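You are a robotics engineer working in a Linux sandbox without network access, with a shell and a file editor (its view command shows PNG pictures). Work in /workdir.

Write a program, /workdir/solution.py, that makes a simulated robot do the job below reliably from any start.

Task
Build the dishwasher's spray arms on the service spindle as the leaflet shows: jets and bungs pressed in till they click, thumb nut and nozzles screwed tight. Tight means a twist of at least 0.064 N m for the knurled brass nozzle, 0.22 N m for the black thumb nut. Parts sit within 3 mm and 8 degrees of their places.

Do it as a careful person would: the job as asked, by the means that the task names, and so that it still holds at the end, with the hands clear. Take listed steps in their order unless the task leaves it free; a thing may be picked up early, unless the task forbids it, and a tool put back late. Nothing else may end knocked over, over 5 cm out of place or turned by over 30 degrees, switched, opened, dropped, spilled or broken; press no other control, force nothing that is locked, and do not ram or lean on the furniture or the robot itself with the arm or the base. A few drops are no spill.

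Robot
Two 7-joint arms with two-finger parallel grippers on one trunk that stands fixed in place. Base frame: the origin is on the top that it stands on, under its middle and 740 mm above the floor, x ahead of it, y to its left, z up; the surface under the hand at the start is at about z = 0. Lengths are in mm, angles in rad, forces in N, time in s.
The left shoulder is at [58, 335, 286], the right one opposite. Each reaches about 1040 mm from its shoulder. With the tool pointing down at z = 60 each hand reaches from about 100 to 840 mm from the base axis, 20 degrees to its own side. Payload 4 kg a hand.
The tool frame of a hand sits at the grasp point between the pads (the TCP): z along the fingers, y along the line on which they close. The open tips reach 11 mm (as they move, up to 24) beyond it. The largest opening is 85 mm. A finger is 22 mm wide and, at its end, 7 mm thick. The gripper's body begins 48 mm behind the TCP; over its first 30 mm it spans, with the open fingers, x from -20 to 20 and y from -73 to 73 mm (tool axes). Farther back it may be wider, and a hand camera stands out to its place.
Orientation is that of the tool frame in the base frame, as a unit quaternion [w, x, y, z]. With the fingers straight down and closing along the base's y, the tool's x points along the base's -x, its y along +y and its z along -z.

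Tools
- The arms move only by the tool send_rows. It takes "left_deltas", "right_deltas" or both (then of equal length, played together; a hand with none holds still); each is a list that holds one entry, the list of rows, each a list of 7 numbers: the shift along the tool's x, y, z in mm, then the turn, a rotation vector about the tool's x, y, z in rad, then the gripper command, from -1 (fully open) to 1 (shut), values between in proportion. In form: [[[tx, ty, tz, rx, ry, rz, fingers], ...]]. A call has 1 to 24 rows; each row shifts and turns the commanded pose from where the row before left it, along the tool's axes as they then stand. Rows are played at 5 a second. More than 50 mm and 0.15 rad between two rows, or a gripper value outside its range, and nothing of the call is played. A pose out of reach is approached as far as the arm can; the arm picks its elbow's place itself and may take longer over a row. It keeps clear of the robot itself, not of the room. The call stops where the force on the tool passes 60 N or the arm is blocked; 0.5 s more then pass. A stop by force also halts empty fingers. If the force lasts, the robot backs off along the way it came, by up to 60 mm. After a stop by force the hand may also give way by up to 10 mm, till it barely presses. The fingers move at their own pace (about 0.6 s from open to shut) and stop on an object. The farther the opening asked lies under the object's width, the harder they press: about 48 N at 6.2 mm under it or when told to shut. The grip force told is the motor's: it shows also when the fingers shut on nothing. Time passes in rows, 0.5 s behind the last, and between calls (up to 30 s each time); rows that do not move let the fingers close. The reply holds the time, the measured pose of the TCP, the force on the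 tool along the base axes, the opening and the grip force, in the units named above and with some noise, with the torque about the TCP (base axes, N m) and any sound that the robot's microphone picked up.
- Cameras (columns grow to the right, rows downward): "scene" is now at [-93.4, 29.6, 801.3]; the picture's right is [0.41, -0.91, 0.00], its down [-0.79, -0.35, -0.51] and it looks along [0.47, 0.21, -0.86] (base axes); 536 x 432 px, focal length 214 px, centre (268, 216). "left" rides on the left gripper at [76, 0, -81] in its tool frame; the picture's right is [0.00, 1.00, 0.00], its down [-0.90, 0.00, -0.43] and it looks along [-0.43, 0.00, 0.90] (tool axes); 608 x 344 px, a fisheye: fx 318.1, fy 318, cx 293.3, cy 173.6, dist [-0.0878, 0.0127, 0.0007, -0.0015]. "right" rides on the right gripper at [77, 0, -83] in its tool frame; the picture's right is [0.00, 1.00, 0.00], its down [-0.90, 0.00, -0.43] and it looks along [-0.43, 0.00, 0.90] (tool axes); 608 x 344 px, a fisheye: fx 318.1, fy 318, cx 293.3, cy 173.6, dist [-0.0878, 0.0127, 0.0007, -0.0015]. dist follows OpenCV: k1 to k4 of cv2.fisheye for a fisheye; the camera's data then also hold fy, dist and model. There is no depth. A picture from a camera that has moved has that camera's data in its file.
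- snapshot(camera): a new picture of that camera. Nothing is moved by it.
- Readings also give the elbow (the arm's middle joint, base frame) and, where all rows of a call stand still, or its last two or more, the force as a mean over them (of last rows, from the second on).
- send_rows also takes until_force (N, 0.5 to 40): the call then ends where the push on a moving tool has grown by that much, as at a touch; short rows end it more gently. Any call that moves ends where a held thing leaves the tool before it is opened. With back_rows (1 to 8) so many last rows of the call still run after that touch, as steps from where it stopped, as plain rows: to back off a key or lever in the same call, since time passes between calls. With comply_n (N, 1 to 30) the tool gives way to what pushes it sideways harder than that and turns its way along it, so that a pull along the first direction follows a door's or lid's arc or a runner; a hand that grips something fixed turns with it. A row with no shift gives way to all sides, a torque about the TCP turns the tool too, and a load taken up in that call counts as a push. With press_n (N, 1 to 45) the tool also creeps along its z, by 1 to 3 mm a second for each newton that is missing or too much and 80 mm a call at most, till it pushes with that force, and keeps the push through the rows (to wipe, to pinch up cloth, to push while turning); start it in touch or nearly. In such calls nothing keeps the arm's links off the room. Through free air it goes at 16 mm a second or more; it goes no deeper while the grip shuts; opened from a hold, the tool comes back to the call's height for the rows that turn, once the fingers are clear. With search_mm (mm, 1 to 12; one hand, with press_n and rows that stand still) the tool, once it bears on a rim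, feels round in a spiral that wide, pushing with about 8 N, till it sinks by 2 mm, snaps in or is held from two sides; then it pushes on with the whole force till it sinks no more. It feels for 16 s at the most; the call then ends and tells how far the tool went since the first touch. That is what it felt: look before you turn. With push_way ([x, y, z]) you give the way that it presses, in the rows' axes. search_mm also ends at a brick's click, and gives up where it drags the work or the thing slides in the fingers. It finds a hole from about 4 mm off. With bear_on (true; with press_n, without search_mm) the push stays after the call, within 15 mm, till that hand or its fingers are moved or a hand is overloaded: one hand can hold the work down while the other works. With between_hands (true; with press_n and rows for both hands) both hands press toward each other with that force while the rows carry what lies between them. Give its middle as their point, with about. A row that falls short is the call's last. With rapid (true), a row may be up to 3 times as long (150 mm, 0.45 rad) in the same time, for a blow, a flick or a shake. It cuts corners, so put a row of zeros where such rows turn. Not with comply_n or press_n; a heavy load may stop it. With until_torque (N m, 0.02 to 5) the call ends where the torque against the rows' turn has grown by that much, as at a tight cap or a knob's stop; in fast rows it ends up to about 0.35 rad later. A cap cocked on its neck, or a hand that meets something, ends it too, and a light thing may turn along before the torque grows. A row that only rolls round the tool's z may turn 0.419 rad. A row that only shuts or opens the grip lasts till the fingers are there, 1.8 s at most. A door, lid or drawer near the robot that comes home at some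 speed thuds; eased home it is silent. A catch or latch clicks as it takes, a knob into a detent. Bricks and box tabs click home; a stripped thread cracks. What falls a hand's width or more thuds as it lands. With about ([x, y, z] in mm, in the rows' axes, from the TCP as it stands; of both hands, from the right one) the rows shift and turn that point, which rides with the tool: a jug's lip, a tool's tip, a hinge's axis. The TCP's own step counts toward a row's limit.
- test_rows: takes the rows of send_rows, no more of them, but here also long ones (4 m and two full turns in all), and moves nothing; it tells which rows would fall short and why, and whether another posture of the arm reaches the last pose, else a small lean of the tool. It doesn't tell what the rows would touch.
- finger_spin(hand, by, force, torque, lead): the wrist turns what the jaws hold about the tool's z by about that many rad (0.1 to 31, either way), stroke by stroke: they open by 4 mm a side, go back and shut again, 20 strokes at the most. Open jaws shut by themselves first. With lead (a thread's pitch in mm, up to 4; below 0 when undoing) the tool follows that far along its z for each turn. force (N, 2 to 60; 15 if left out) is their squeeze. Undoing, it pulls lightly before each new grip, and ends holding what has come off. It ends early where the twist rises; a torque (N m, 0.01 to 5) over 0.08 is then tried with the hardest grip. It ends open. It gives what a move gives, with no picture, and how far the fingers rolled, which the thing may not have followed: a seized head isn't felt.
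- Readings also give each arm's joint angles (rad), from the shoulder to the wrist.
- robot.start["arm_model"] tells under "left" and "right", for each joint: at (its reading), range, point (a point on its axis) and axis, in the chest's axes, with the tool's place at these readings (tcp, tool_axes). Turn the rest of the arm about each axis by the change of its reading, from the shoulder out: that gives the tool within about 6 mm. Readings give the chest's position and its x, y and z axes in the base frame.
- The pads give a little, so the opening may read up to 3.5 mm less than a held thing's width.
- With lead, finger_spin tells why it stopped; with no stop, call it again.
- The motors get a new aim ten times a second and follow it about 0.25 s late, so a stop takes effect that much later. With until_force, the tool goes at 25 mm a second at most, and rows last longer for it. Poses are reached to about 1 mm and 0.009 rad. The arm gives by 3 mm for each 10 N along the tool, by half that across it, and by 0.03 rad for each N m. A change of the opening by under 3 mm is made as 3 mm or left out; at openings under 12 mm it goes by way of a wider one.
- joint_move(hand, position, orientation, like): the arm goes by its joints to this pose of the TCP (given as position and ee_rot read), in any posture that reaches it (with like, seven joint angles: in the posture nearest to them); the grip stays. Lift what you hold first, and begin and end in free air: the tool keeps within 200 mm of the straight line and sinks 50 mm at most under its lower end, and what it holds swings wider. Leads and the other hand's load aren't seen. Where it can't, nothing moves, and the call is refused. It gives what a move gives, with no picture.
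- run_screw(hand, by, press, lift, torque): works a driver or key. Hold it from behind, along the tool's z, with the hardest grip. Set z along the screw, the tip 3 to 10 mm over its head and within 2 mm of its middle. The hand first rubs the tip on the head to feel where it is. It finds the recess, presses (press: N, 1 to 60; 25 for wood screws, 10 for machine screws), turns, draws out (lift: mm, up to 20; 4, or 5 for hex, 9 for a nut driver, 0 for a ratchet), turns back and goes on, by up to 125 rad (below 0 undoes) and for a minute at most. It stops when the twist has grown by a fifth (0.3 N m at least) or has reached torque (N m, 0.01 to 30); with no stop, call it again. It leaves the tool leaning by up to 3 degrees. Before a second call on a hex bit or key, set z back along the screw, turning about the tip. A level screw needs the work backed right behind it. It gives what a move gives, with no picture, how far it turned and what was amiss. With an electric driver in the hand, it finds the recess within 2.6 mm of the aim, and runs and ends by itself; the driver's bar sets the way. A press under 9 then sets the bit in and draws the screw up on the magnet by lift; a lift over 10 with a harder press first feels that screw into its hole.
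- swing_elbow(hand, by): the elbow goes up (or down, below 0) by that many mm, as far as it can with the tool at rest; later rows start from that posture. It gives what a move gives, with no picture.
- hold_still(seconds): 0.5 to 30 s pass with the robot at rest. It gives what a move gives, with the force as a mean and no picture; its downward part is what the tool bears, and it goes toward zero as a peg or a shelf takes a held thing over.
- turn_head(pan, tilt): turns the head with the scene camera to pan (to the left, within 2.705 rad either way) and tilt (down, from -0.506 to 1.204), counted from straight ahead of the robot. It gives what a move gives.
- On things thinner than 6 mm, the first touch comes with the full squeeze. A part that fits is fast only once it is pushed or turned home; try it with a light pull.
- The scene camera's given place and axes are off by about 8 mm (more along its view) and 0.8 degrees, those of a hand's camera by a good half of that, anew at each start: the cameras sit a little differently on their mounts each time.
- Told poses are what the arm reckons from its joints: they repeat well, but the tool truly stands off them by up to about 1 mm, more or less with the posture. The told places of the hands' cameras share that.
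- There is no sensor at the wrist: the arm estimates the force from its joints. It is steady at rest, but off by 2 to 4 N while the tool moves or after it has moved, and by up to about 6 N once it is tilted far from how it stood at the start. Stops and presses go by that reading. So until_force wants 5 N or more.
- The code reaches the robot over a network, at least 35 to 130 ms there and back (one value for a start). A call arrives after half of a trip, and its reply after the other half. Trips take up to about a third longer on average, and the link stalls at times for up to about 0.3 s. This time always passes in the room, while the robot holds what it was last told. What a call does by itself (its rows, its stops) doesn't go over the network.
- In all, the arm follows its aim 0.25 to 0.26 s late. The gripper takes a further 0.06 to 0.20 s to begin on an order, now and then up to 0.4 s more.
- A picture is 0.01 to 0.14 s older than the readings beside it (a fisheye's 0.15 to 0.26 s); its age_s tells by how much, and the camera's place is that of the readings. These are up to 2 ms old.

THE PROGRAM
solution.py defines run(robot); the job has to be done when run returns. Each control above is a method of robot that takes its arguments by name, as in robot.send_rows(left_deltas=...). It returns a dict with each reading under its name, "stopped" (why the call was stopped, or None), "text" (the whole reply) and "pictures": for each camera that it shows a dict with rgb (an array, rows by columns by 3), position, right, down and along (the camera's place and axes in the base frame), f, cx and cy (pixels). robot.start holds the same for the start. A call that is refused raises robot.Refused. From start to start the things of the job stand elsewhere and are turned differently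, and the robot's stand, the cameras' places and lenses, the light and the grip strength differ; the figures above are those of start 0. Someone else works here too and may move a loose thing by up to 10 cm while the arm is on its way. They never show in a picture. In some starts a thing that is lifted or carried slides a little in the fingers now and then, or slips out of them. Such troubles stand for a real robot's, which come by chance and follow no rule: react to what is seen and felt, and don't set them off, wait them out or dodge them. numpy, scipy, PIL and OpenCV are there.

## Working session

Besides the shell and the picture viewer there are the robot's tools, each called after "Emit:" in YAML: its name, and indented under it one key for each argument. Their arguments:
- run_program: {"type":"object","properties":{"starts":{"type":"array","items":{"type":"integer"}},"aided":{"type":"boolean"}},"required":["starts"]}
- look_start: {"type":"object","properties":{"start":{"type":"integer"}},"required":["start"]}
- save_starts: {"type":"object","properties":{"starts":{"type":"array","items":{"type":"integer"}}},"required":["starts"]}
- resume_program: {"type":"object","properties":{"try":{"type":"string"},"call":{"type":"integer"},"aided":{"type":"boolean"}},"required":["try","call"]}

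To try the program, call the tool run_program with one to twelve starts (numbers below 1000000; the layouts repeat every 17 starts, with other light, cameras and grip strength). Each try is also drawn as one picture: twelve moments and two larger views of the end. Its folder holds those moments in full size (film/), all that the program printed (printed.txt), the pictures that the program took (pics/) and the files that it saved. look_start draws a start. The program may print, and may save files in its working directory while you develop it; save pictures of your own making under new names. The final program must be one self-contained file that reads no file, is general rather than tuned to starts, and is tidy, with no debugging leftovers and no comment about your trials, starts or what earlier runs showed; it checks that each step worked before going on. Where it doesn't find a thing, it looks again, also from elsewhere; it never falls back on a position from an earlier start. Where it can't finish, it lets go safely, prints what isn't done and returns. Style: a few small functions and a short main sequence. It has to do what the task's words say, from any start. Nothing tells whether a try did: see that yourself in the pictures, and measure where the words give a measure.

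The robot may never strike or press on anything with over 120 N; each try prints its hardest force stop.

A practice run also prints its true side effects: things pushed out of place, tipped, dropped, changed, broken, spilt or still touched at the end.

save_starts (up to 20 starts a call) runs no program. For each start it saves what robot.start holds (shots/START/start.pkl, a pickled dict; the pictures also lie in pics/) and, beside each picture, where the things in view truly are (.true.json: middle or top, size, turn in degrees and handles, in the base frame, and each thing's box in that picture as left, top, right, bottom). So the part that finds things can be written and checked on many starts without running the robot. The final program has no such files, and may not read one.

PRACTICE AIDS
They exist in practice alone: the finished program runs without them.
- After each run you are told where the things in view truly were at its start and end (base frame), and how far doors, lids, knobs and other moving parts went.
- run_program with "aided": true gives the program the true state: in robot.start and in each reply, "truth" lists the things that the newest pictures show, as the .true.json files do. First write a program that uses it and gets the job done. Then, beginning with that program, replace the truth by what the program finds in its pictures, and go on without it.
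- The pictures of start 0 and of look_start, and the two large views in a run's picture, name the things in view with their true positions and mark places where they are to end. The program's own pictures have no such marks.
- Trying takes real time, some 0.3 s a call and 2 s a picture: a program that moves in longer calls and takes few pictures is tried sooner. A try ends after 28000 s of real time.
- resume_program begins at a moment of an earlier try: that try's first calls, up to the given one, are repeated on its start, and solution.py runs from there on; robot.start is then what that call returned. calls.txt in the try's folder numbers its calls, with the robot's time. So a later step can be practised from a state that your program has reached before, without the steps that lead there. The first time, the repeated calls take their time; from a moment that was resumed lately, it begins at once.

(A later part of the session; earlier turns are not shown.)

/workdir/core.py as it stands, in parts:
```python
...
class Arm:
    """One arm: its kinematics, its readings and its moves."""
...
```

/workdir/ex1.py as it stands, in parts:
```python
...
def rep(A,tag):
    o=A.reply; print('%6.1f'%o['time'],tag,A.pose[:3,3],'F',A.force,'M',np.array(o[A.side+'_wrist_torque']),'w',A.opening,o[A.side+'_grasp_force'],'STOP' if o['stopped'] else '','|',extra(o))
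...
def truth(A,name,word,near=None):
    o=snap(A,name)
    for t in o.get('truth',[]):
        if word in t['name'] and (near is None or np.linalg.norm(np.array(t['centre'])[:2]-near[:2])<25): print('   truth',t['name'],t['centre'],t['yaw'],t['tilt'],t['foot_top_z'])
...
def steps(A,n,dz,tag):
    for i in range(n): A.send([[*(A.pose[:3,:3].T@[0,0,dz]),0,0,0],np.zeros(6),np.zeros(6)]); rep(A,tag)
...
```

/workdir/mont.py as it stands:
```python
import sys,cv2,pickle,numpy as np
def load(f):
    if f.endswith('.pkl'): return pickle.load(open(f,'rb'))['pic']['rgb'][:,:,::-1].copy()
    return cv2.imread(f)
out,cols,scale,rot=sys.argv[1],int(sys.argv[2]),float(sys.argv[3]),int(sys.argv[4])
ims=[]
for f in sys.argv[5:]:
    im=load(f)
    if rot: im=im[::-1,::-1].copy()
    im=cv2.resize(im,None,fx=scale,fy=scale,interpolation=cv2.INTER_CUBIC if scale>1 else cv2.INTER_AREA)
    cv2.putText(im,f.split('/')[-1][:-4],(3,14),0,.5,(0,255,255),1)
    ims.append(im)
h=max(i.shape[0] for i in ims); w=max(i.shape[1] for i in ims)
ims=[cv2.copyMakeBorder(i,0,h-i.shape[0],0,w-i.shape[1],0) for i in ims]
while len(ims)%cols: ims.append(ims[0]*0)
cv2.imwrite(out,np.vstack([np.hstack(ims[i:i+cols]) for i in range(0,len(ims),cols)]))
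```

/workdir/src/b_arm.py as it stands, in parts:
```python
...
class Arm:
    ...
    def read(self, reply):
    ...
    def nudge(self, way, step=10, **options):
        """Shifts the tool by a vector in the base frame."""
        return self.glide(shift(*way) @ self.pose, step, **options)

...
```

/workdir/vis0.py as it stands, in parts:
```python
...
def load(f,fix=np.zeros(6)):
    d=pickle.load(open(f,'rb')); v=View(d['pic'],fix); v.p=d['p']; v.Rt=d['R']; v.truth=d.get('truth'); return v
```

```bash
cd /workdir; head -40 runs/011_start1/printed.txt | cut -c1-200; tail -1 runs/011_start1/calls.txt
```

```text
   truth blue jet [390.0, 283.0, 64.0] -120.0 0 [52.0, 75.0]
 121.5 regrip [380.6 265.8  80. ] F [ 0.6  0.8 -0.9] M [-0.09  0.06 -0.1 ] w 15.9 45.5  | 
 122.7 push [380.5 265.7  79.5] F [0.5 0.3 1.9] M [-0.09  0.05 -0.08] w 15.9 45.7  | 
 123.8 push [380.5 265.8  79.3] F [ 0.2 -0.3  7.4] M [-0.03  0.01 -0.1 ] w 15.9 45.6  | 
 125.0 push [380.6 266.   79.2] F [-0.2 -1.1 12.5] M [ 0.02 -0.02 -0.09] w 15.9 45.8  | 
 126.2 push [380.7 265.9  79. ] F [-0.9 -1.4 17.1] M [ 0.07 -0.05 -0.11] w 15.9 45.8  | 
 127.3 push [380.7 265.8  78.8] F [-1.4 -2.1 21.5] M [ 0.14 -0.09 -0.13] w 15.9 45.8  | 
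 128.5 push [380.7 265.8  78.7] F [-1.7 -2.4 23.7] M [ 0.17 -0.14 -0.1 ] w 15.9 46.3  | 
 129.6 push [380.6 265.8  77.7] F [-2.1 -2.6 26.4] M [ 0.18 -0.07 -0.06] w 15.9 46.1  | heard: snap
 130.8 push [380.6 265.8  77.6] F [-2.3 -3.1 30.6] M [ 0.22 -0.1  -0.05] w 15.9 46.1  | 
 132.0 push [380.6 265.8  77.4] F [-2.  -4.9 35.5] M [ 0.29 -0.1   0.15] w 15.9 46.2  | 
   truth blue jet [390.0, 283.0, 62.0] -120.0 0 [51.0, 74.0]
   truth blue jet [390.0, 283.0, 63.0] -120.0 0 [51.0, 74.0]
LOW PATH [[380.94 266.22 190.08]
 [556.46 227.81 131.01]
 [643.51 248.19 151.63]
 [590.38 366.24 167.36]
 [384.   547.   190.  ]]
 150.9 at grasp [384.9 546.5  35.3] F [-1.9 -0.6  0.8] M [ 0.16 -0.28  0.23] w 35.2 0.0  | 
 151.8 closed [385.  546.6  35.6] F [-1.8 -0.5  1.1] M [ 0.18 -0.3   0.22] w 20.8 45.8  | 
 152.8 lifted [384.5 547.1  76.6] F [-0.7  0.1 -3.3] M [ 0.   -0.22 -0.07] w 20.8 45.3  | 
   truth red bung [389.0, 315.0, 94.0] 121.0 0 [83.0, 105.0]
 161.8 touch [389.6 315.3  92. ] F [ 1.   0.2 -0.4] M [0.15 0.12 0.27] w 20.8 45.9 STOP | stopped in row 8 (left hand): FORCE
   truth red bung [389.0, 315.0, 68.0] 121.0 1 [56.0, 79.0]
 163.1 push [389.9 315.1  91.3] F [ 1.5 -0.3  1.4] M [0.22 0.09 0.29] w 20.8 45.7  | 
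 164.2 push [389.9 315.1  91.3] F [ 0.5 -0.3  5.9] M [0.22 0.11 0.3 ] w 20.8 46.0  | 
 165.4 push [390.  315.   91.2] F [-0.5 -0.1 10.8] M [0.23 0.16 0.28] w 20.8 45.6  | 
 166.6 push [389.9 315.   90.6] F [-1.4  0.5 14.2] M [0.14 0.19 0.3 ] w 20.8 45.8  | 
 167.7 push [390.  315.2  89.9] F [-2.4  0.3 18.2] M [0.18 0.19 0.28] w 20.8 46.3  | 
 168.9 push [390.1 315.1  89.4] F [-3.4  0.2 20.5] M [0.19 0.19 0.31] w 20.8 45.4  | 
 170.1 push [390.  315.1  85.5] F [-2.8  0.5 16.2] M [0.18 0.14 0.35] w 20.8 45.6  | heard: snap
 171.2 push [390.1 315.1  85.3] F [-3.8  0.7 22.1] M [0.13 0.14 0.35] w 20.8 46.2  | 
 172.4 push [390.  315.1  85.3] F [-3.2  1.6 24.5] M [0.11 0.16 0.34] w 20.8 45.9  | 
   truth red bung [390.0, 315.0, 61.0] 121.0 1 [50.0, 72.0]
   truth red bung [389.0, 316.0, 61.0] 121.0 0 [50.0, 72.0]
 186.3 at grasp [278.7 108.5  38.3] F [ 0.6  0.  -0.3] M [0.01 0.09 0.11] w 39.2 0.2  | 
 187.4 closed [278.8 108.4  38.2] F [ 0.6  0.1 -0.3] M [0.01 0.11 0.14] w 24.4 45.8  | 
 188.4 lifted [278.6 108.5  79.2] F [ 0.  0. -3.] M [ 0.06 -0.04 -0.13] w 24.4 45.6  | 
   truth spacer sleeve [390.0, 169.0, 144.0] 131.0 0 [129.0, 159.0]
 196.8 touch [390.3 169.7 139.9] F [ 0.1  0.6 -2. ] M [-0.15  0.05  0.07] w 24.4 44.9 STOP | stopped in row 8 (left hand): FORCE
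173 234.2 s snapshot
```

```bash
cd /workdir; cat >> ex1.py <<'E'
def spin(A,**k):
    A.read(A.robot.finger_spin(hand=A.side,**k)); rep(A,'spin %s'%k); A.asked=A.opening
E
cat > solution.py <<'E'
import sys; sys.path.insert(0,'/workdir')
from ex1 import *
def run(robot):
    L=Arm(robot,'left'); R=Arm(robot,'right'); L.asked=0
    steps(L,1,-2,'push')
    spin(L,by=6.28,force=15,lead=1.5,torque=.3); truth(L,'nut1','nut'); print(L.pose[:3,:3],L.joints)
    spin(L,by=6.28,force=15,lead=1.5,torque=.3); truth(L,'nut2','nut')
    spin(L,by=12.56,force=15,lead=1.5,torque=.3); truth(L,'nut3','nut')
E
```

```text
(no output)
```

Emit:
resume_program:
  try: "runs/011_start1"
  call: 173
  aided: true

```text
start 1: the program ran to its end; ended at 352 s after 7 calls; force stops 0; side effects: none; picture: runs/012_start1/film.png
truly, at the start (base frame, mm): bearing ring middle [395.0, -112.0, 5.0], turned -52.0 degrees; grey wash arm middle [210.0, 134.0, 11.0], turned -86.0 degrees; spacer sleeve middle [279.0, 108.0, 15.0], turned 171.0 degrees; steel rinse arm middle [311.0, -192.0, 7.0], turned 90.0 degrees; blue jet middle [302.0, 234.0, 8.0], turned 123.0 degrees; blue jet middle [273.0, 544.0, 8.0], turned 40.0 degrees; blue jet middle [418.0, 278.0, 16.0], turned -94.0 degrees; blue jet middle [295.0, 331.0, 8.0], turned -122.0 degrees; blue jet middle [441.0, 207.0, 16.0], turned 14.0 degrees; blue jet middle [425.0, 99.0, 16.0], turned 98.0 degrees; red bung middle [384.0, 547.0, 11.0], turned -129.0 degrees; red bung middle [190.0, 375.0, 11.0], turned 110.0 degrees; knurled brass nozzle middle [422.0, -26.0, 9.0], turned 105.0 degrees; knurled brass nozzle middle [386.0, -223.0, 10.0], turned 164.0 degrees; black thumb nut middle [317.0, -42.0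, 9.0], turned 148.0 degrees; spray arm leaflet middle [632.0, 286.0, 133.0], turned -82.0 degrees
truly, at the end (base frame, mm): grey wash arm middle [390.0, 170.0, 48.0], turned -90.0 degrees; spacer sleeve middle [390.0, 170.0, 74.0], turned 135.0 degrees; steel rinse arm middle [390.0, 170.0, 96.0], turned -180.0 degrees; blue jet middle [389.0, 283.0, 63.0], turned -120.0 degrees; blue jet middle [273.0, 544.0, 8.0], turned 40.0 degrees; blue jet middle [418.0, 278.0, 16.0], turned -94.0 degrees; blue jet middle [295.0, 331.0, 8.0], turned -122.0 degrees; blue jet middle [441.0, 207.0, 16.0], turned 14.0 degrees; blue jet middle [425.0, 99.0, 16.0], turned 98.0 degrees; red bung middle [389.0, 316.0, 61.0], turned 121.0 degrees; red bung middle [190.0, 375.0, 11.0], turned 110.0 degrees; knurled brass nozzle middle [422.0, -26.0, 9.0], turned 105.0 degrees; knurled brass nozzle middle [386.0, -223.0, 10.0], turned 164.0 degrees; black thumb nut middle [390.0, 170.0, 115.0], turned -165.0 degrees; spray arm leaflet middle [655.0, 285.0, 133.0], turned -77.0 degrees; small blue beaker rack middle [312.0, -620.0, 57.0], turned -90.0 degrees
 235.4 push [389.9 169.6 138.9] F [-1.7  1.3  3.7] M [ 0.08 -0.18  0.33] w 33.2 46.3  | 
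 258.0 spin {'by': 6.28, 'force': 15, 'lead': 1.5, 'torque': 0.3} [390.2 169.7 137.7] F [ 0.   0.2 -1.7] M [0.1  0.05 0.02] w 48.8 0.0  | fingers rolled: 6.283 | strokes: 3
   truth black thumb nut [390.0, 170.0, 119.0] -163.0 0 [110.0, 128.0]
[[-1.   -0.   -0.01]
 [-0.    1.   -0.  ]
 [ 0.01 -0.   -1.  ]] [-0.21  0.56 -0.93  2.    0.57  0.88  2.11]
 290.2 spin {'by': 6.28, 'force': 15, 'lead': 1.5, 'torque': 0.3} [390.3 169.9 137.2] F [ 0.2  1.5 -1.2] M [-0.19 -0.13  0.12] w 48.8 0.1  | fingers rolled: 6.283 | strokes: 3
   truth black thumb nut [390.0, 170.0, 118.0] -164.0 0 [109.0, 127.0]
 352.3 spin {'by': 12.56, 'force': 15, 'lead': 1.5, 'torque': 0.3} [390.3 169.2 134.6] F [-0.1 -0.4 -0.9] M [ 0.02 -0.03  0.03] w 48.8 0.1  | fingers rolled: 12.566 | strokes: 5
   truth black thumb nut [390.0, 170.0, 115.0] -165.0 0 [106.0, 124.0]
```

```bash
cd /workdir; python3 mont.py tmp/a.png 3 0.9 0 runs/011_start1/{bung_hover,slv_hover,rin_hover,rin_done,nut_hover}.pkl runs/012_start1/nut3.pkl; tail -1 runs/012_start1/calls.txt
```

```text
180 352.3 s snapshot
```

View /workdir/tmp/a.png

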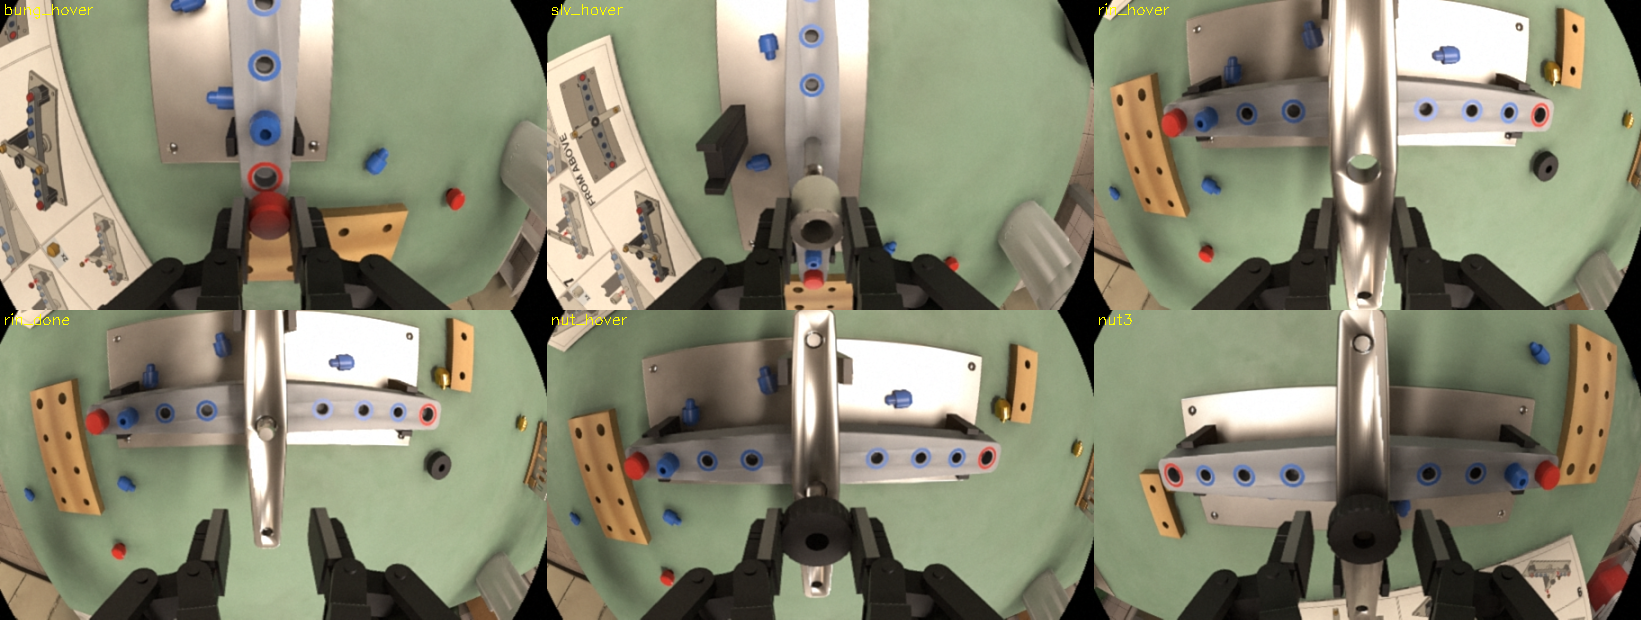

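```bash
cd /workdir; ls; cat src/a_geom.py; cat src/b_arm.py
```

```text
__pycache__
ba0.py
core.py
ex1.py
kin0.py
lib0.py
meas.py
mont.py
ov.py
pics
runs
shots
solution.py
src
start0
tmp
vis0.py
"""Builds the dishwasher's spray arm set on the service spindle.

Lengths are in mm, angles in degrees unless they belong to joints, poses are 4 x 4 matrices.
A part's own frame has its origin in the middle of its lower end and z along its axis.
"""
from functools import lru_cache
from itertools import product

import cv2
import numpy as np
from scipy import ndimage
from scipy.spatial.transform import Rotation

UP = np.array([0.0, 0.0, 1.0])


class Setback(Exception):
    """A step did not work out; it may be tried again."""


# ---------------------------------------------------------------- poses and solids

def shift(x=0.0, y=0.0, z=0.0):
    pose = np.eye(4)
    pose[:3, 3] = x, y, z
    return pose


def turn(axis, degrees):
    pose = np.eye(4)
    i, j = {"x": (1, 2), "y": (2, 0), "z": (0, 1)}[axis]
    c, s = np.cos(np.radians(degrees)), np.sin(np.radians(degrees))
    pose[i, i], pose[i, j], pose[j, i], pose[j, j] = c, -s, s, c
    return pose


def frame(position, rotation):
    pose = np.eye(4)
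    pose[:3, :3], pose[:3, 3] = rotation, position
    return pose


def apply(pose, points):
    return np.asarray(points, float) @ np.swapaxes(pose[..., :3, :3], -1, -2) + (
        pose[..., None, :3, 3] if pose.ndim > 2 else pose[:3, 3])


def unit(vector):
    return vector / (np.linalg.norm(vector, axis=-1, keepdims=True) + 1e-12)


def heading(vector):
    return np.degrees(np.arctan2(vector[1], vector[0]))


def angle(a, b):
    return np.degrees(np.arccos(np.clip(unit(a) @ unit(b), -1, 1)))


inv = np.linalg.inv
DOWN = turn("y", 180)


def box(x, y, z):
    """A solid is (pose of its middle, half sizes, radius by which it is rounded about z)."""
    return shift(*np.mean([x, y, z], 1)), np.abs(np.diff([x, y, z]).ravel()) / 2, 0.0


def rod(radius, z):
    return shift(z=np.mean(z)), np.array([0, 0, (z[1] - z[0]) / 2]), radius


def placed(pose, solids):
    return [(pose @ middle, half, radius) for middle, half, radius in solids]


def clearance(balls, solids):
    """The least gap between balls (rows of x, y, z, radius) and solids, told up to 30 mm."""
    balls = balls.reshape(-1, 4)
    low, high = (balls[:, :3] - balls[:, 3:]).min(0), (balls[:, :3] + balls[:, 3:]).max(0)
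    least = 30.0
    for middle, half, radius in solids:
        span = np.abs(middle[:3, :3]) @ (half + [radius, radius, 0]) + least
        if (middle[:3, 3] + span < low).any() or (middle[:3, 3] - span > high).any():
            continue
        d = np.abs((balls[:, :3] - middle[:3, 3]) @ middle[:3, :3]) - half
        side = np.hypot(*np.maximum(d[:, :2], 0).T) + np.minimum(d[:, :2].max(1), 0) - radius
        gap = np.hypot(np.maximum(side, 0), np.maximum(d[:, 2], 0)) + np.minimum(np.maximum(side, d[:, 2]), 0)
        least = min(least, (gap - balls[:, 3]).min())
    return least


def fill(x, y, z, radius):
    """Balls that fill a box."""
    steps = [np.linspace(a + radius, b - radius, int(np.ceil((b - a - 2 * radius) / (1.5 * radius))) + 1)
             if b - a > 2 * radius else [(a + b) / 2] for a, b in (x, y, z)]
    return np.array([[*p, radius] for p in product(*steps)])


def carried(poses, balls):
    points = apply(np.asarray(poses), balls[:, :3])
    return np.concatenate([points, np.broadcast_to(balls[:, 3:], points[..., :1].shape)], -1)


# ---------------------------------------------------------------- the arms

PAD = 11.0          # half the width of a finger
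FULL = 85.0         # the widest opening
HAND = np.vstack([fill((-20, 20), (-44, 44), (-95, -46), 8), fill((-58, -30), (-20, 20), (-118, -76), 7),
                  fill((40, 100), (-16, 16), (-122, -77), 8), fill((-52, 85), (-52, 52), (-185, -130), 24),
                  [[0, 0, -122, 42], [0, 0, -200, 48], [0, 0, -250, 48]]])


def reach(opening):
    """How far the finger tips stand beyond the TCP."""
    return np.sqrt(57 ** 2 - (opening / 2 - 6) ** 2) - 32.8


@lru_cache(None)
def hand_balls(opening):
    """The hand as balls in the tool's frame."""
    y, z = opening / 2, reach(opening)
    link = [fill((-19, 19), (b - 16, b), (c - 8, c + 8), 8)
            for b, c in np.linspace((y + 30, z - 46), (67 + opening / 11, -64), 5)]
    finger = np.vstack([fill((-PAD, PAD), (y, y + 7), (z - 10, z), 1.75),
                        fill((-PAD, PAD), (y, y + 13.5), (z - 35, z - 7), 3.4),
                        fill((-16, 16), (y, y + 24), (z - 56, z - 33), 6), *link])
    return np.vstack([finger, finger * [1, -1, 1, 1], HAND])


class Arm:
    """One arm: its kinematics, its readings and its moves."""

    def __init__(self, robot, side):
        self.robot, self.side = robot, side
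        model = robot.start["arm_model"][side]
        points = np.array(model["point"]) + robot.start["chest position"]
        self.low, self.high = np.array(model["range"]).T
        self.shoulder = np.array([*points[0, :2], points[1, 2]])
        self.upper, self.fore = np.linalg.norm(points[[3, 5]] - points[[1, 3]], axis=1)
        self.hand = np.linalg.norm(np.add(model["tcp"], robot.start["chest position"]) - points[5])
        self.sign, along = np.ones(7), [UP, points[3] - points[1], points[5] - points[3], points[6] - points[5]]
        self.sign[::2] = np.sign(np.sum(np.array(model["axis"])[::2] * along, 1))
        self.lens = np.zeros(6)
        self.load = None
        self.read(robot.start)
        self.asked = FULL

    def read(self, reply):
        self.reply = reply
        w, x, y, z = reply[self.side + "_ee_rot"]
        self.pose = frame(reply[self.side + "_position"], Rotation.from_quat([x, y, z, w]).as_matrix())
        self.joints = np.array(reply[self.side + "_joint angles"])
        self.force = np.array(reply[self.side + "_force"])
        self.opening = reply[self.side + "_opening"]
        return reply

    def forward(self, joints):
        """Elbow, wrist and tool pose for rows of joint angles."""
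        q = np.atleast_2d(joints) * self.sign
        upper = Rotation.from_euler("ZYZ", q[:, :3])
        fore = upper * Rotation.from_euler("Y", q[:, 3:4])
        tool = fore * Rotation.from_euler("ZYZ", q[:, 4:] + [0, 0, np.pi])
        elbow = self.shoulder + upper.apply(UP) * self.upper
        wrist = elbow + fore.apply(UP) * self.fore
        poses = np.tile(np.eye(4), (len(q), 1, 1))
        poses[:, :3, :3], poses[:, :3, 3] = tool.as_matrix(), wrist + tool.apply(UP) * self.hand
        return elbow, wrist, poses

    def postures(self, pose):
        """Joint angles for a tool pose, one row per elbow swivel and branch, and what each costs."""
        line = pose[:3, 3] - pose[:3, 2] * self.hand - self.shoulder
        far = np.linalg.norm(line)
        if not self.upper - self.fore + 1 < far < self.upper + self.fore - 12:
            return None
        swivel = np.radians(np.arange(-60, 61, 12.0))
        along = (self.upper ** 2 - self.fore ** 2 + far ** 2) / (2 * far)
        side = unit(np.cross(UP, line))
        out = np.outer(np.cos(swivel), np.cross(line / far, side)) + np.outer(np.sin(swivel), side)
        elbow = line / far * along + out * np.sqrt(self.upper ** 2 - along ** 2)
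        z, fore = unit(elbow), unit(line - elbow)
        y = unit(np.cross(z, fore))
        bend = np.arccos(np.sum(z * fore, 1))
        first = zyz(np.stack([np.cross(y, z), y, z], 2))
        last = zyz(np.stack([np.cross(y, fore), y, fore], 1) @ pose[:3, :3] * [-1, -1, 1])
        q = np.vstack([np.column_stack([a, bend, b]) for a in first for b in last]) * self.sign
        q = (q + np.pi) % (2 * np.pi) - np.pi
        room = np.minimum(q - self.low, self.high - q).min(1)
        cost = (np.tile(swivel, 4) ** 2 + 0.15 * q[:, 2] ** 2 + 0.1 * q[:, 4] ** 2
                + 8 * np.maximum(0.3 - room, 0) + 6 * np.maximum(0.35 - np.abs(q[:, 5]), 0))
        return q, np.where(room > 0.06, cost, np.inf)

    def posture(self, poses, solids, start):
        """The best joint angles at the first of some poses, such that the others follow smoothly."""
        found = [self.postures(pose) for pose in poses]
        if any(f is None for f in found):
            return None, np.inf
        q = np.array([f[0] for f in found])
        cost = np.max([f[1] for f in found], 0) + 0.35 * np.abs(q[0] - start).max(1)
        if len(poses) > 1:
            cost[np.abs(np.diff(q, axis=0)).max((0, 2)) > 0.7] = np.inf
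        for best in np.argsort(cost)[:6]:
            if np.isfinite(cost[best]) and clearance(self.link_balls(q[:, best]), solids) > 8:
                return q[0, best], cost[best]
        return None, np.inf

    def link_balls(self, joints):
        elbow, wrist, _ = self.forward(joints)
        points = np.concatenate([np.linspace((self.shoulder + elbow) / 2, elbow, 5), np.linspace(elbow, wrist, 7)])
        return np.concatenate([points, np.full(points[..., :1].shape, 52.0)], -1)

    def solids(self):
        """This arm as it stands, as an obstacle for the other."""
        elbow, wrist, poses = self.forward(self.joints)
        ends = [self.shoulder, elbow[0], wrist[0], poses[0, :3, 3]]
        return [(frame(a, Rotation.align_vectors([b - a], [UP])[0].as_matrix()) @ middle, half, radius)
                for a, b, wide in zip(ends, ends[1:], (70, 70, 105))
                for middle, half, radius in [rod(wide, (-50, np.linalg.norm(b - a) + 50))]]

    def send(self, rows, **options):
        fingers = 1 - 2 * self.asked / FULL
        rows = [[*map(float, row), float(fingers)] for row in rows]
        return self.read(self.robot.send_rows(**{self.side + "_deltas": [rows]}, **options))

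    def rows_to(self, pose, step):
        way = inv(self.pose) @ pose
        spin = Rotation.from_matrix(way[:3, :3]).as_rotvec()
        n = int(np.ceil(max(np.linalg.norm(way[:3, 3]) / step, np.linalg.norm(spin) / 0.12, 1)))
        return [[*Rotation.from_rotvec(-spin * i / n).apply(way[:3, 3] / n), *spin / n] for i in range(n)]

    def glide(self, pose, step=30, **options):
        """Goes straight to a pose; tells whether it got there."""
        rows = self.rows_to(pose, step)
        for i in range(0, len(rows), 24):
            if self.send(rows[i:i + 24], **options)["stopped"]:
                return False
        return np.linalg.norm(self.pose[:3, 3] - pose[:3, 3]) < 2.5

    def nudge(self, way, step=10, **options):
        """Shifts the tool by a vector in the base frame."""
        return self.glide(shift(*way) @ self.pose, step, **options)

    def fingers(self, opening):
        self.asked = float(np.clip(opening, 0, FULL))
        self.send(np.zeros((1, 6)))

    def jump(self, pose, joints):
        x, y, z, w = Rotation.from_matrix(pose[:3, :3]).as_quat().tolist()
        return self.read(self.robot.joint_move(hand=self.side, position=pose[:3, 3].tolist(),
                                               orientation=[w, x, y, z], like=joints.tolist()))


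def zyz(m):
    """Both sets of z-y-z Euler angles of rotation matrices."""
    a = np.column_stack([np.arctan2(m[:, 1, 2], m[:, 0, 2]), np.arccos(np.clip(m[:, 2, 2], -1, 1)),
                         np.arctan2(m[:, 2, 1], -m[:, 2, 0])])
    return a, a * [1, -1, 1] + [np.pi, 0, np.pi]
```

```bash
cd /workdir; cat ex1.py; cat vis0.py; cat solution.py
```

```text
import sys,pickle; sys.path.insert(0,'/workdir')
from core import *
np.set_printoptions(precision=2,suppress=True,linewidth=150)
def extra(o):
    return ' | '.join(l for l in o['text'].split('\n') if not l.startswith(('left_','right_','chest','head','time')) and 'joints allow' not in l).replace('the force on the tool changed by as much as was asked; the commanded pose now lies on the row\'s line, as far along as the tool got','FORCE')
def rep(A,tag):
    o=A.reply; print('%6.1f'%o['time'],tag,A.pose[:3,3],'F',A.force,'M',np.array(o[A.side+'_wrist_torque']),'w',A.opening,o[A.side+'_grasp_force'],'STOP' if o['stopped'] else '','|',extra(o))
def snap(A,name):
    o=A.robot.snapshot(camera=A.side); pickle.dump(dict(pic=o['pictures'][A.side],p=A.pose[:3,3],R=A.pose[:3,:3],truth=o.get('truth'),w=A.opening),open(name+'.pkl','wb')); return o
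def truth(A,name,word,near=None):
    o=snap(A,name)
    for t in o.get('truth',[]):
        if word in t['name'] and (near is None or np.linalg.norm(np.array(t['centre'])[:2]-near[:2])<25): print('   truth',t['name'],t['centre'],t['yaw'],t['tilt'],t['foot_top_z'])
def transit(A,poses,z=190):
    p=poses[0]
    if A.pose[2,3]<z-5: A.nudge([0,0,z-A.pose[2,3]],40)
    top=shift(z=max(0,z-p[2,3]))@p
    q,c=A.posture([top]+poses,[],A.joints)
    if q is None: raise Exception('no ik')
    t=A.reply['time']; q0=A.joints; A.jump(top,q); print('   jump %.1fs'%(A.reply['time']-t),'dq',q-q0,'err',A.joints-q); q1=A.joints
    ok=A.glide(p,40); print('   glide',ok,A.joints-q1,(A.pose-p)[:3,3])
def best(A,cands):
    cs=[A.posture([shift(z=max(0,190-c[2,3]))@c,shift(z=30)@c,c],[],A.joints)[1] for c in cands]; return int(np.argmin(cs))
def pick(A,T,w,open_=14):
    transit(A,[shift(z=40)@T,T]); A.fingers(w+open_); A.glide(T,10); rep(A,'at grasp'); A.fingers(0); rep(A,'closed'); A.nudge([0,0,40],20); rep(A,'lifted')
def side_grip(phi,r,sB,w):
    c,s=np.cos(np.radians(phi)),np.sin(np.radians(phi))
    return shift(-(r-1)+11*c,0,sB+11*s)@turn('y',phi)@DOWN@shift(z=-reach(w))
def top_grip(z,w,x=0): return shift(x,0,z)@DOWN@shift(z=-reach(w))
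def lying(x,y,z,yaw,L):
    h=-np.array([np.cos(np.radians(yaw)),np.sin(np.radians(yaw)),0])
    return frame(np.array([x,y,z])-h*L/2,np.array([UP,np.cross(h,UP),h]).T)
S=shift(390,169.5,0)
def steps(A,n,dz,tag):
    for i in range(n): A.send([[*(A.pose[:3,:3].T@[0,0,dz]),0,0,0],np.zeros(6),np.zeros(6)]); rep(A,tag)
def route(A,top,q):
    n=int(np.ceil(np.abs(q-A.joints).max()/.7)); path=np.linspace(A.joints,q,n+1); e,w,P=A.forward(path); P[-1]=top
    lift=max(0,185-P[:,2,3].min())
    if lift>25: print('LOW PATH',P[:,:3,3])
    if np.abs(q-A.joints)[:6].max()<1.0: A.jump(top,q); return
    for i in range(1,n+1): A.jump(P[i] if i==n else shift(z=max(0,200-P[i][2,3]))@P[i],path[i])
def transit(A,poses,z=190):
    p=poses[0]
    if A.pose[2,3]<z-5: A.nudge([0,0,z-A.pose[2,3]],40)
    top=shift(z=max(0,z-p[2,3]))@p
    q,c=A.posture([top]+poses,[],A.joints)
    if q is None: raise Exception('no ik')
    route(A,top,q); ok=A.glide(p,40)
    if not ok: print('   glide',ok,(A.pose-p)[:3,3],extra(A.reply))
def spin(A,**k):
    A.read(A.robot.finger_spin(hand=A.side,**k)); rep(A,'spin %s'%k); A.asked=A.opening
import numpy as np, cv2, pickle
from scipy.spatial.transform import Rotation as Rot
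np.set_printoptions(precision=2,suppress=True,linewidth=170)
class View:
    def __init__(s,pic,fix=np.zeros(6)):
        s.pic=pic; s.rgb=pic['rgb']; s.f=np.array([pic['f'],pic.get('fy',pic['f'])]); s.c=np.array([pic['cx'],pic['cy']]); s.k=pic.get('dist'); s.set(fix)
    def set(s,fix):
        R=np.array([s.pic['right'],s.pic['down'],s.pic['along']]).T
        s.pos=np.array(s.pic['position'])+R@fix[:3]; s.R=R@Rot.from_rotvec(np.asarray(fix[3:])/300).as_matrix()
    def proj(s,P):
        X=(np.asarray(P,float)-s.pos)@s.R
        if s.k is None: return X[...,:2]/X[...,2:]*s.f+s.c
        r=np.hypot(X[...,0],X[...,1])+1e-9; t=np.minimum(np.arctan2(r,X[...,2]),1.5); t2=t*t; k=s.k
        return X[...,:2]*(t*(1+t2*(k[0]+t2*(k[1]+t2*(k[2]+t2*k[3]))))/r)[...,None]*s.f+s.c
    def ray(s,uv):
        d=(np.asarray(uv,float)-s.c)/s.f
        if s.k is None: return np.concatenate([d,np.ones_like(d[...,:1])],-1)@s.R.T
        r=np.hypot(d[...,0],d[...,1])+1e-9; t=r.copy(); k=s.k
        for _ in range(12): t2=t*t; t=np.minimum(r/(1+t2*(k[0]+t2*(k[1]+t2*(k[2]+t2*k[3])))),1.5)
        return np.concatenate([d*(np.sin(t)/r)[...,None],np.cos(t)[...,None]],-1)@s.R.T
    def hit(s,uv,z):
        d=s.ray(uv); return s.pos+d*((z-s.pos[2])/d[...,2])[...,None]
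    def warp(s,o,ex,ey,w,h,img=None):
        g=np.asarray(o,float)+np.arange(w)[None,:,None]*np.asarray(ex,float)+np.arange(h)[:,None,None]*np.asarray(ey,float)
        return cv2.remap(s.rgb if img is None else img,s.proj(g).astype(np.float32),None,cv2.INTER_CUBIC)
def load(f,fix=np.zeros(6)):
    d=pickle.load(open(f,'rb')); v=View(d['pic'],fix); v.p=d['p']; v.Rt=d['R']; v.truth=d.get('truth'); return v
import sys; sys.path.insert(0,'/workdir')
from ex1 import *
def run(robot):
    L=Arm(robot,'left'); R=Arm(robot,'right'); L.asked=0
    steps(L,1,-2,'push')
    spin(L,by=6.28,force=15,lead=1.5,torque=.3); truth(L,'nut1','nut'); print(L.pose[:3,:3],L.joints)
    spin(L,by=6.28,force=15,lead=1.5,torque=.3); truth(L,'nut2','nut')
    spin(L,by=12.56,force=15,lead=1.5,torque=.3); truth(L,'nut3','nut')
```

```bash
cd /workdir; python -c "
import pickle
s=pickle.load(open('shots/1/start.pkl','rb'))
print(s['arm_model']['left']['range']); print(s.keys())
"; tail -12 runs/012_start1/calls.txt; cat runs/012_start1/printed.txt | cut -c1-400
cat > solution.py <<'E'
import sys; sys.path.insert(0,'/workdir')
from ex1 import *
def run(robot):
    L=Arm(robot,'left'); R=Arm(robot,'right'); L.asked=L.opening
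    print(L.joints)
    for i in range(3):
        spin(L,by=12.56,force=15,lead=1.5,torque=.3); print(L.reply['text']); truth(L,'nut%d'%i,'nut')
        if L.reply['stopped'] or 'twist' in L.reply['text']: break
    spin(L,by=1.5,force=15,lead=1.5,torque=.3); print(L.reply['text']); truth(L,'nut9','nut')
    L.nudge([0,0,60],20); truth(L,'nut10','nut')
E
```

```text
[[-3.05433, 3.05433], [-2.19911, 2.19911], [-3.05433, 3.05433], [0.03491, 2.53073], [-3.05433, 3.05433], [-2.04204, 2.04204], [-3.05433, 3.05433]]
dict_keys(['stopped', 'text', 'time', 'left_position', 'left_ee_rot', 'left_force', 'left_wrist_torque', 'left_opening', 'left_grasp_force', 'left_joint angles', 'left_elbow', 'right_position', 'right_ee_rot', 'right_force', 'right_wrist_torque', 'right_opening', 'right_grasp_force', 'right_joint angles', 'right_elbow', 'chest position', 'chest axes', 'head pan, tilt', 'pictures', 'arm_model'])
169 231.3 s joint_move
170 232.1 s send_rows
171 232.2 s snapshot
172 234.1 s send_rows
173 234.2 s snapshot
174 235.4 s send_rows
175 258.0 s finger_spin
176 258.1 s snapshot
177 290.2 s finger_spin
178 290.3 s snapshot
179 352.3 s finger_spin
180 352.3 s snapshot
 235.4 push [389.9 169.6 138.9] F [-1.7  1.3  3.7] M [ 0.08 -0.18  0.33] w 33.2 46.3  | 
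 258.0 spin {'by': 6.28, 'force': 15, 'lead': 1.5, 'torque': 0.3} [390.2 169.7 137.7] F [ 0.   0.2 -1.7] M [0.1  0.05 0.02] w 48.8 0.0  | fingers rolled: 6.283 | strokes: 3
   truth black thumb nut [390.0, 170.0, 119.0] -163.0 0 [110.0, 128.0]
[[-1.   -0.   -0.01]
 [-0.    1.   -0.  ]
 [ 0.01 -0.   -1.  ]] [-0.21  0.56 -0.93  2.    0.57  0.88  2.11]
 290.2 spin {'by': 6.28, 'force': 15, 'lead': 1.5, 'torque': 0.3} [390.3 169.9 137.2] F [ 0.2  1.5 -1.2] M [-0.19 -0.13  0.12] w 48.8 0.1  | fingers rolled: 6.283 | strokes: 3
   truth black thumb nut [390.0, 170.0, 118.0] -164.0 0 [109.0, 127.0]
 352.3 spin {'by': 12.56, 'force': 15, 'lead': 1.5, 'torque': 0.3} [390.3 169.2 134.6] F [-0.1 -0.4 -0.9] M [ 0.02 -0.03  0.03] w 48.8 0.1  | fingers rolled: 12.566 | strokes: 5
   truth black thumb nut [390.0, 170.0, 115.0] -165.0 0 [106.0, 124.0]
```

Emit:
resume_program:
  try: "runs/012_start1"
  call: 180
  aided: true

```text
start 1: the program ran to its end; ended at 435 s after 6 calls; force stops 0; side effects: none; picture: runs/013_start1/film.png
truly, at the start (base frame, mm): bearing ring middle [395.0, -112.0, 5.0], turned -52.0 degrees; grey wash arm middle [210.0, 134.0, 11.0], turned -86.0 degrees; spacer sleeve middle [279.0, 108.0, 15.0], turned 171.0 degrees; steel rinse arm middle [311.0, -192.0, 7.0], turned 90.0 degrees; blue jet middle [302.0, 234.0, 8.0], turned 123.0 degrees; blue jet middle [273.0, 544.0, 8.0], turned 40.0 degrees; blue jet middle [418.0, 278.0, 16.0], turned -94.0 degrees; blue jet middle [295.0, 331.0, 8.0], turned -122.0 degrees; blue jet middle [441.0, 207.0, 16.0], turned 14.0 degrees; blue jet middle [425.0, 99.0, 16.0], turned 98.0 degrees; red bung middle [384.0, 547.0, 11.0], turned -129.0 degrees; red bung middle [190.0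, 375.0, 11.0], turned 110.0 degrees; knurled brass nozzle middle [422.0, -26.0, 9.0], turned 105.0 degrees; knurled brass nozzle middle [386.0, -223.0, 10.0], turned 164.0 degrees; black thumb nut middle [317.0, -42.0, 9.0], turned 148.0 degrees; spray arm leaflet middle [632.0, 286.0, 133.0], turned -82.0 degrees
truly, at the end (base frame, mm): grey wash arm middle [390.0, 170.0, 48.0], turned -90.0 degrees; spacer sleeve middle [390.0, 170.0, 74.0], turned 135.0 degrees; steel rinse arm middle [390.0, 170.0, 96.0], turned -180.0 degrees; blue jet middle [389.0, 283.0, 63.0], turned -120.0 degrees; blue jet middle [273.0, 544.0, 8.0], turned 40.0 degrees; blue jet middle [418.0, 278.0, 16.0], turned -94.0 degrees; blue jet middle [295.0, 331.0, 8.0], turned -122.0 degrees; blue jet middle [441.0, 207.0, 16.0], turned 14.0 degrees; blue jet middle [425.0, 99.0, 16.0], turned 98.0 degrees; red bung middle [389.0, 316.0, 61.0], turned 121.0 degrees; red bung middle [190.0, 375.0, 11.0], turned 110.0 degrees; knurled brass nozzle middle [422.0, -26.0, 9.0], turned 105.0 degrees; knurled brass nozzle middle [386.0, -223.0, 10.0], turned 164.0 degrees; black thumb nut middle [390.0, 170.0, 112.0], turned -160.0 degrees; spray arm leaflet middle [655.0, 285.0, 133.0], turned -77.0 degrees; small blue beaker rack middle [312.0, -620.0, 57.0], turned -90.0 degrees
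 {'by': 12.56, 'force': 15, 'lead': 1.5, 'torque': 0.3} [390.3 169.6 131.6] F [-0.6 -0.6 -1.5] M [ 0.09 -0.2   0.13] w 48.8 0.1 STOP | fingers rolled: 11.956 | strokes: 6 | stopped: the twist at the wrist rose to the torque asked for
time: 421.9
left_position: [390.3, 169.6, 131.6]
left_ee_rot: [-0.001, -0.554, 0.832, 0.004]
left_force: [-0.6, -0.6, -1.5]
left_mean force: [-0.51, -0.58, -1.46]
left_wrist_torque: [0.09, -0.2, 0.13]
left_opening: 48.8
left_grasp_force: 0.1
left_joint angles: [-0.072, 0.497, -0.716, 2.004, 0.45, 0.81, 1.061]
left_elbow: [255.8, 351.1, 658.0]
right_position: [300.0, -559.8, 330.8]
right_ee_rot: [0.0, 0.966, -0.257, -0.001]
right_force: [0.1, -0.4, -1.1]
right_mean force: [0.1, -0.31, -1.09]
right_wrist_torque: [0.05, 0.3, 0.01]
right_opening: 85.2
right_grasp_force: 0.0
right_joint angles: [-0.675, 0.058, 0.099, 1.723, -0.005, 1.363, 0.255]
right_elbow: [75.9, -349.7, 706.0]
chest position: [-0.0, -0.0, 285.9]
chest axes: [[1.0, 0.0, 0.0], [0.0, 1.0, 0.0], [0.0, 0.0, 1.0]]
head pan, tilt: [0.333, 1.084]
fingers rolled: 11.956
strokes: 6
stopped: the twist at the wrist rose to the torque asked for
   truth black thumb nut [390.0, 170.0, 112.0] -158.0 0 [103.0, 121.0]
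 433.7 spin {'by': 1.5, 'force': 15, 'lead': 1.5, 'torque': 0.3} [390.3 169.8 131.3] F [-0.4  0.7  0. ] M [-0.05  0.01  0.17] w 48.8 0.0 STOP | fingers rolled: 0.0 | strokes: 2 | stopped: the twist at the wrist rose to the torque asked for
time: 433.7
left_position: [390.3, 169.8, 131.3]
left_ee_rot: [0.0, -0.543, 0.84, 0.002]
left_force: [-0.4, 0.7, 0.0]
left_mean force: [-0.27, 0.76, 0.06]
left_wrist_torque: [-0.05, 0.01, 0.17]
left_opening: 48.8
left_grasp_force: 0.0
left_joint angles: [-0.073, 0.497, -0.719, 2.007, 0.456, 0.805, 1.082]
left_elbow: [255.8, 351.1, 658.0]
right_position: [300.0, -559.8, 330.8]
right_ee_rot: [0.0, 0.966, -0.257, -0.001]
right_force: [0.2, -0.5, -1.0]
right_mean force: [0.11, -0.37, -1.06]
right_wrist_torque: [0.04, 0.31, 0.0]
right_opening: 85.2
right_grasp_force: 0.1
right_joint angles: [-0.675, 0.058, 0.099, 1.723, -0.005, 1.363, 0.255]
right_elbow: [75.9, -349.7, 706.0]
chest position: [-0.0, -0.0, 285.9]
chest axes: [[1.0, 0.0, 0.0], [0.0, 1.0, 0.0], [0.0, 0.0, 1.0]]
head pan, tilt: [0.333, 1.084]
fingers rolled: 0.0
strokes: 2
stopped: the twist at the wrist rose to the torque asked for
   truth black thumb nut [390.0, 170.0, 112.0] -160.0 0 [103.0, 121.0]
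   truth black thumb nut [390.0, 170.0, 112.0] -160.0 0 [103.0, 121.0]
```

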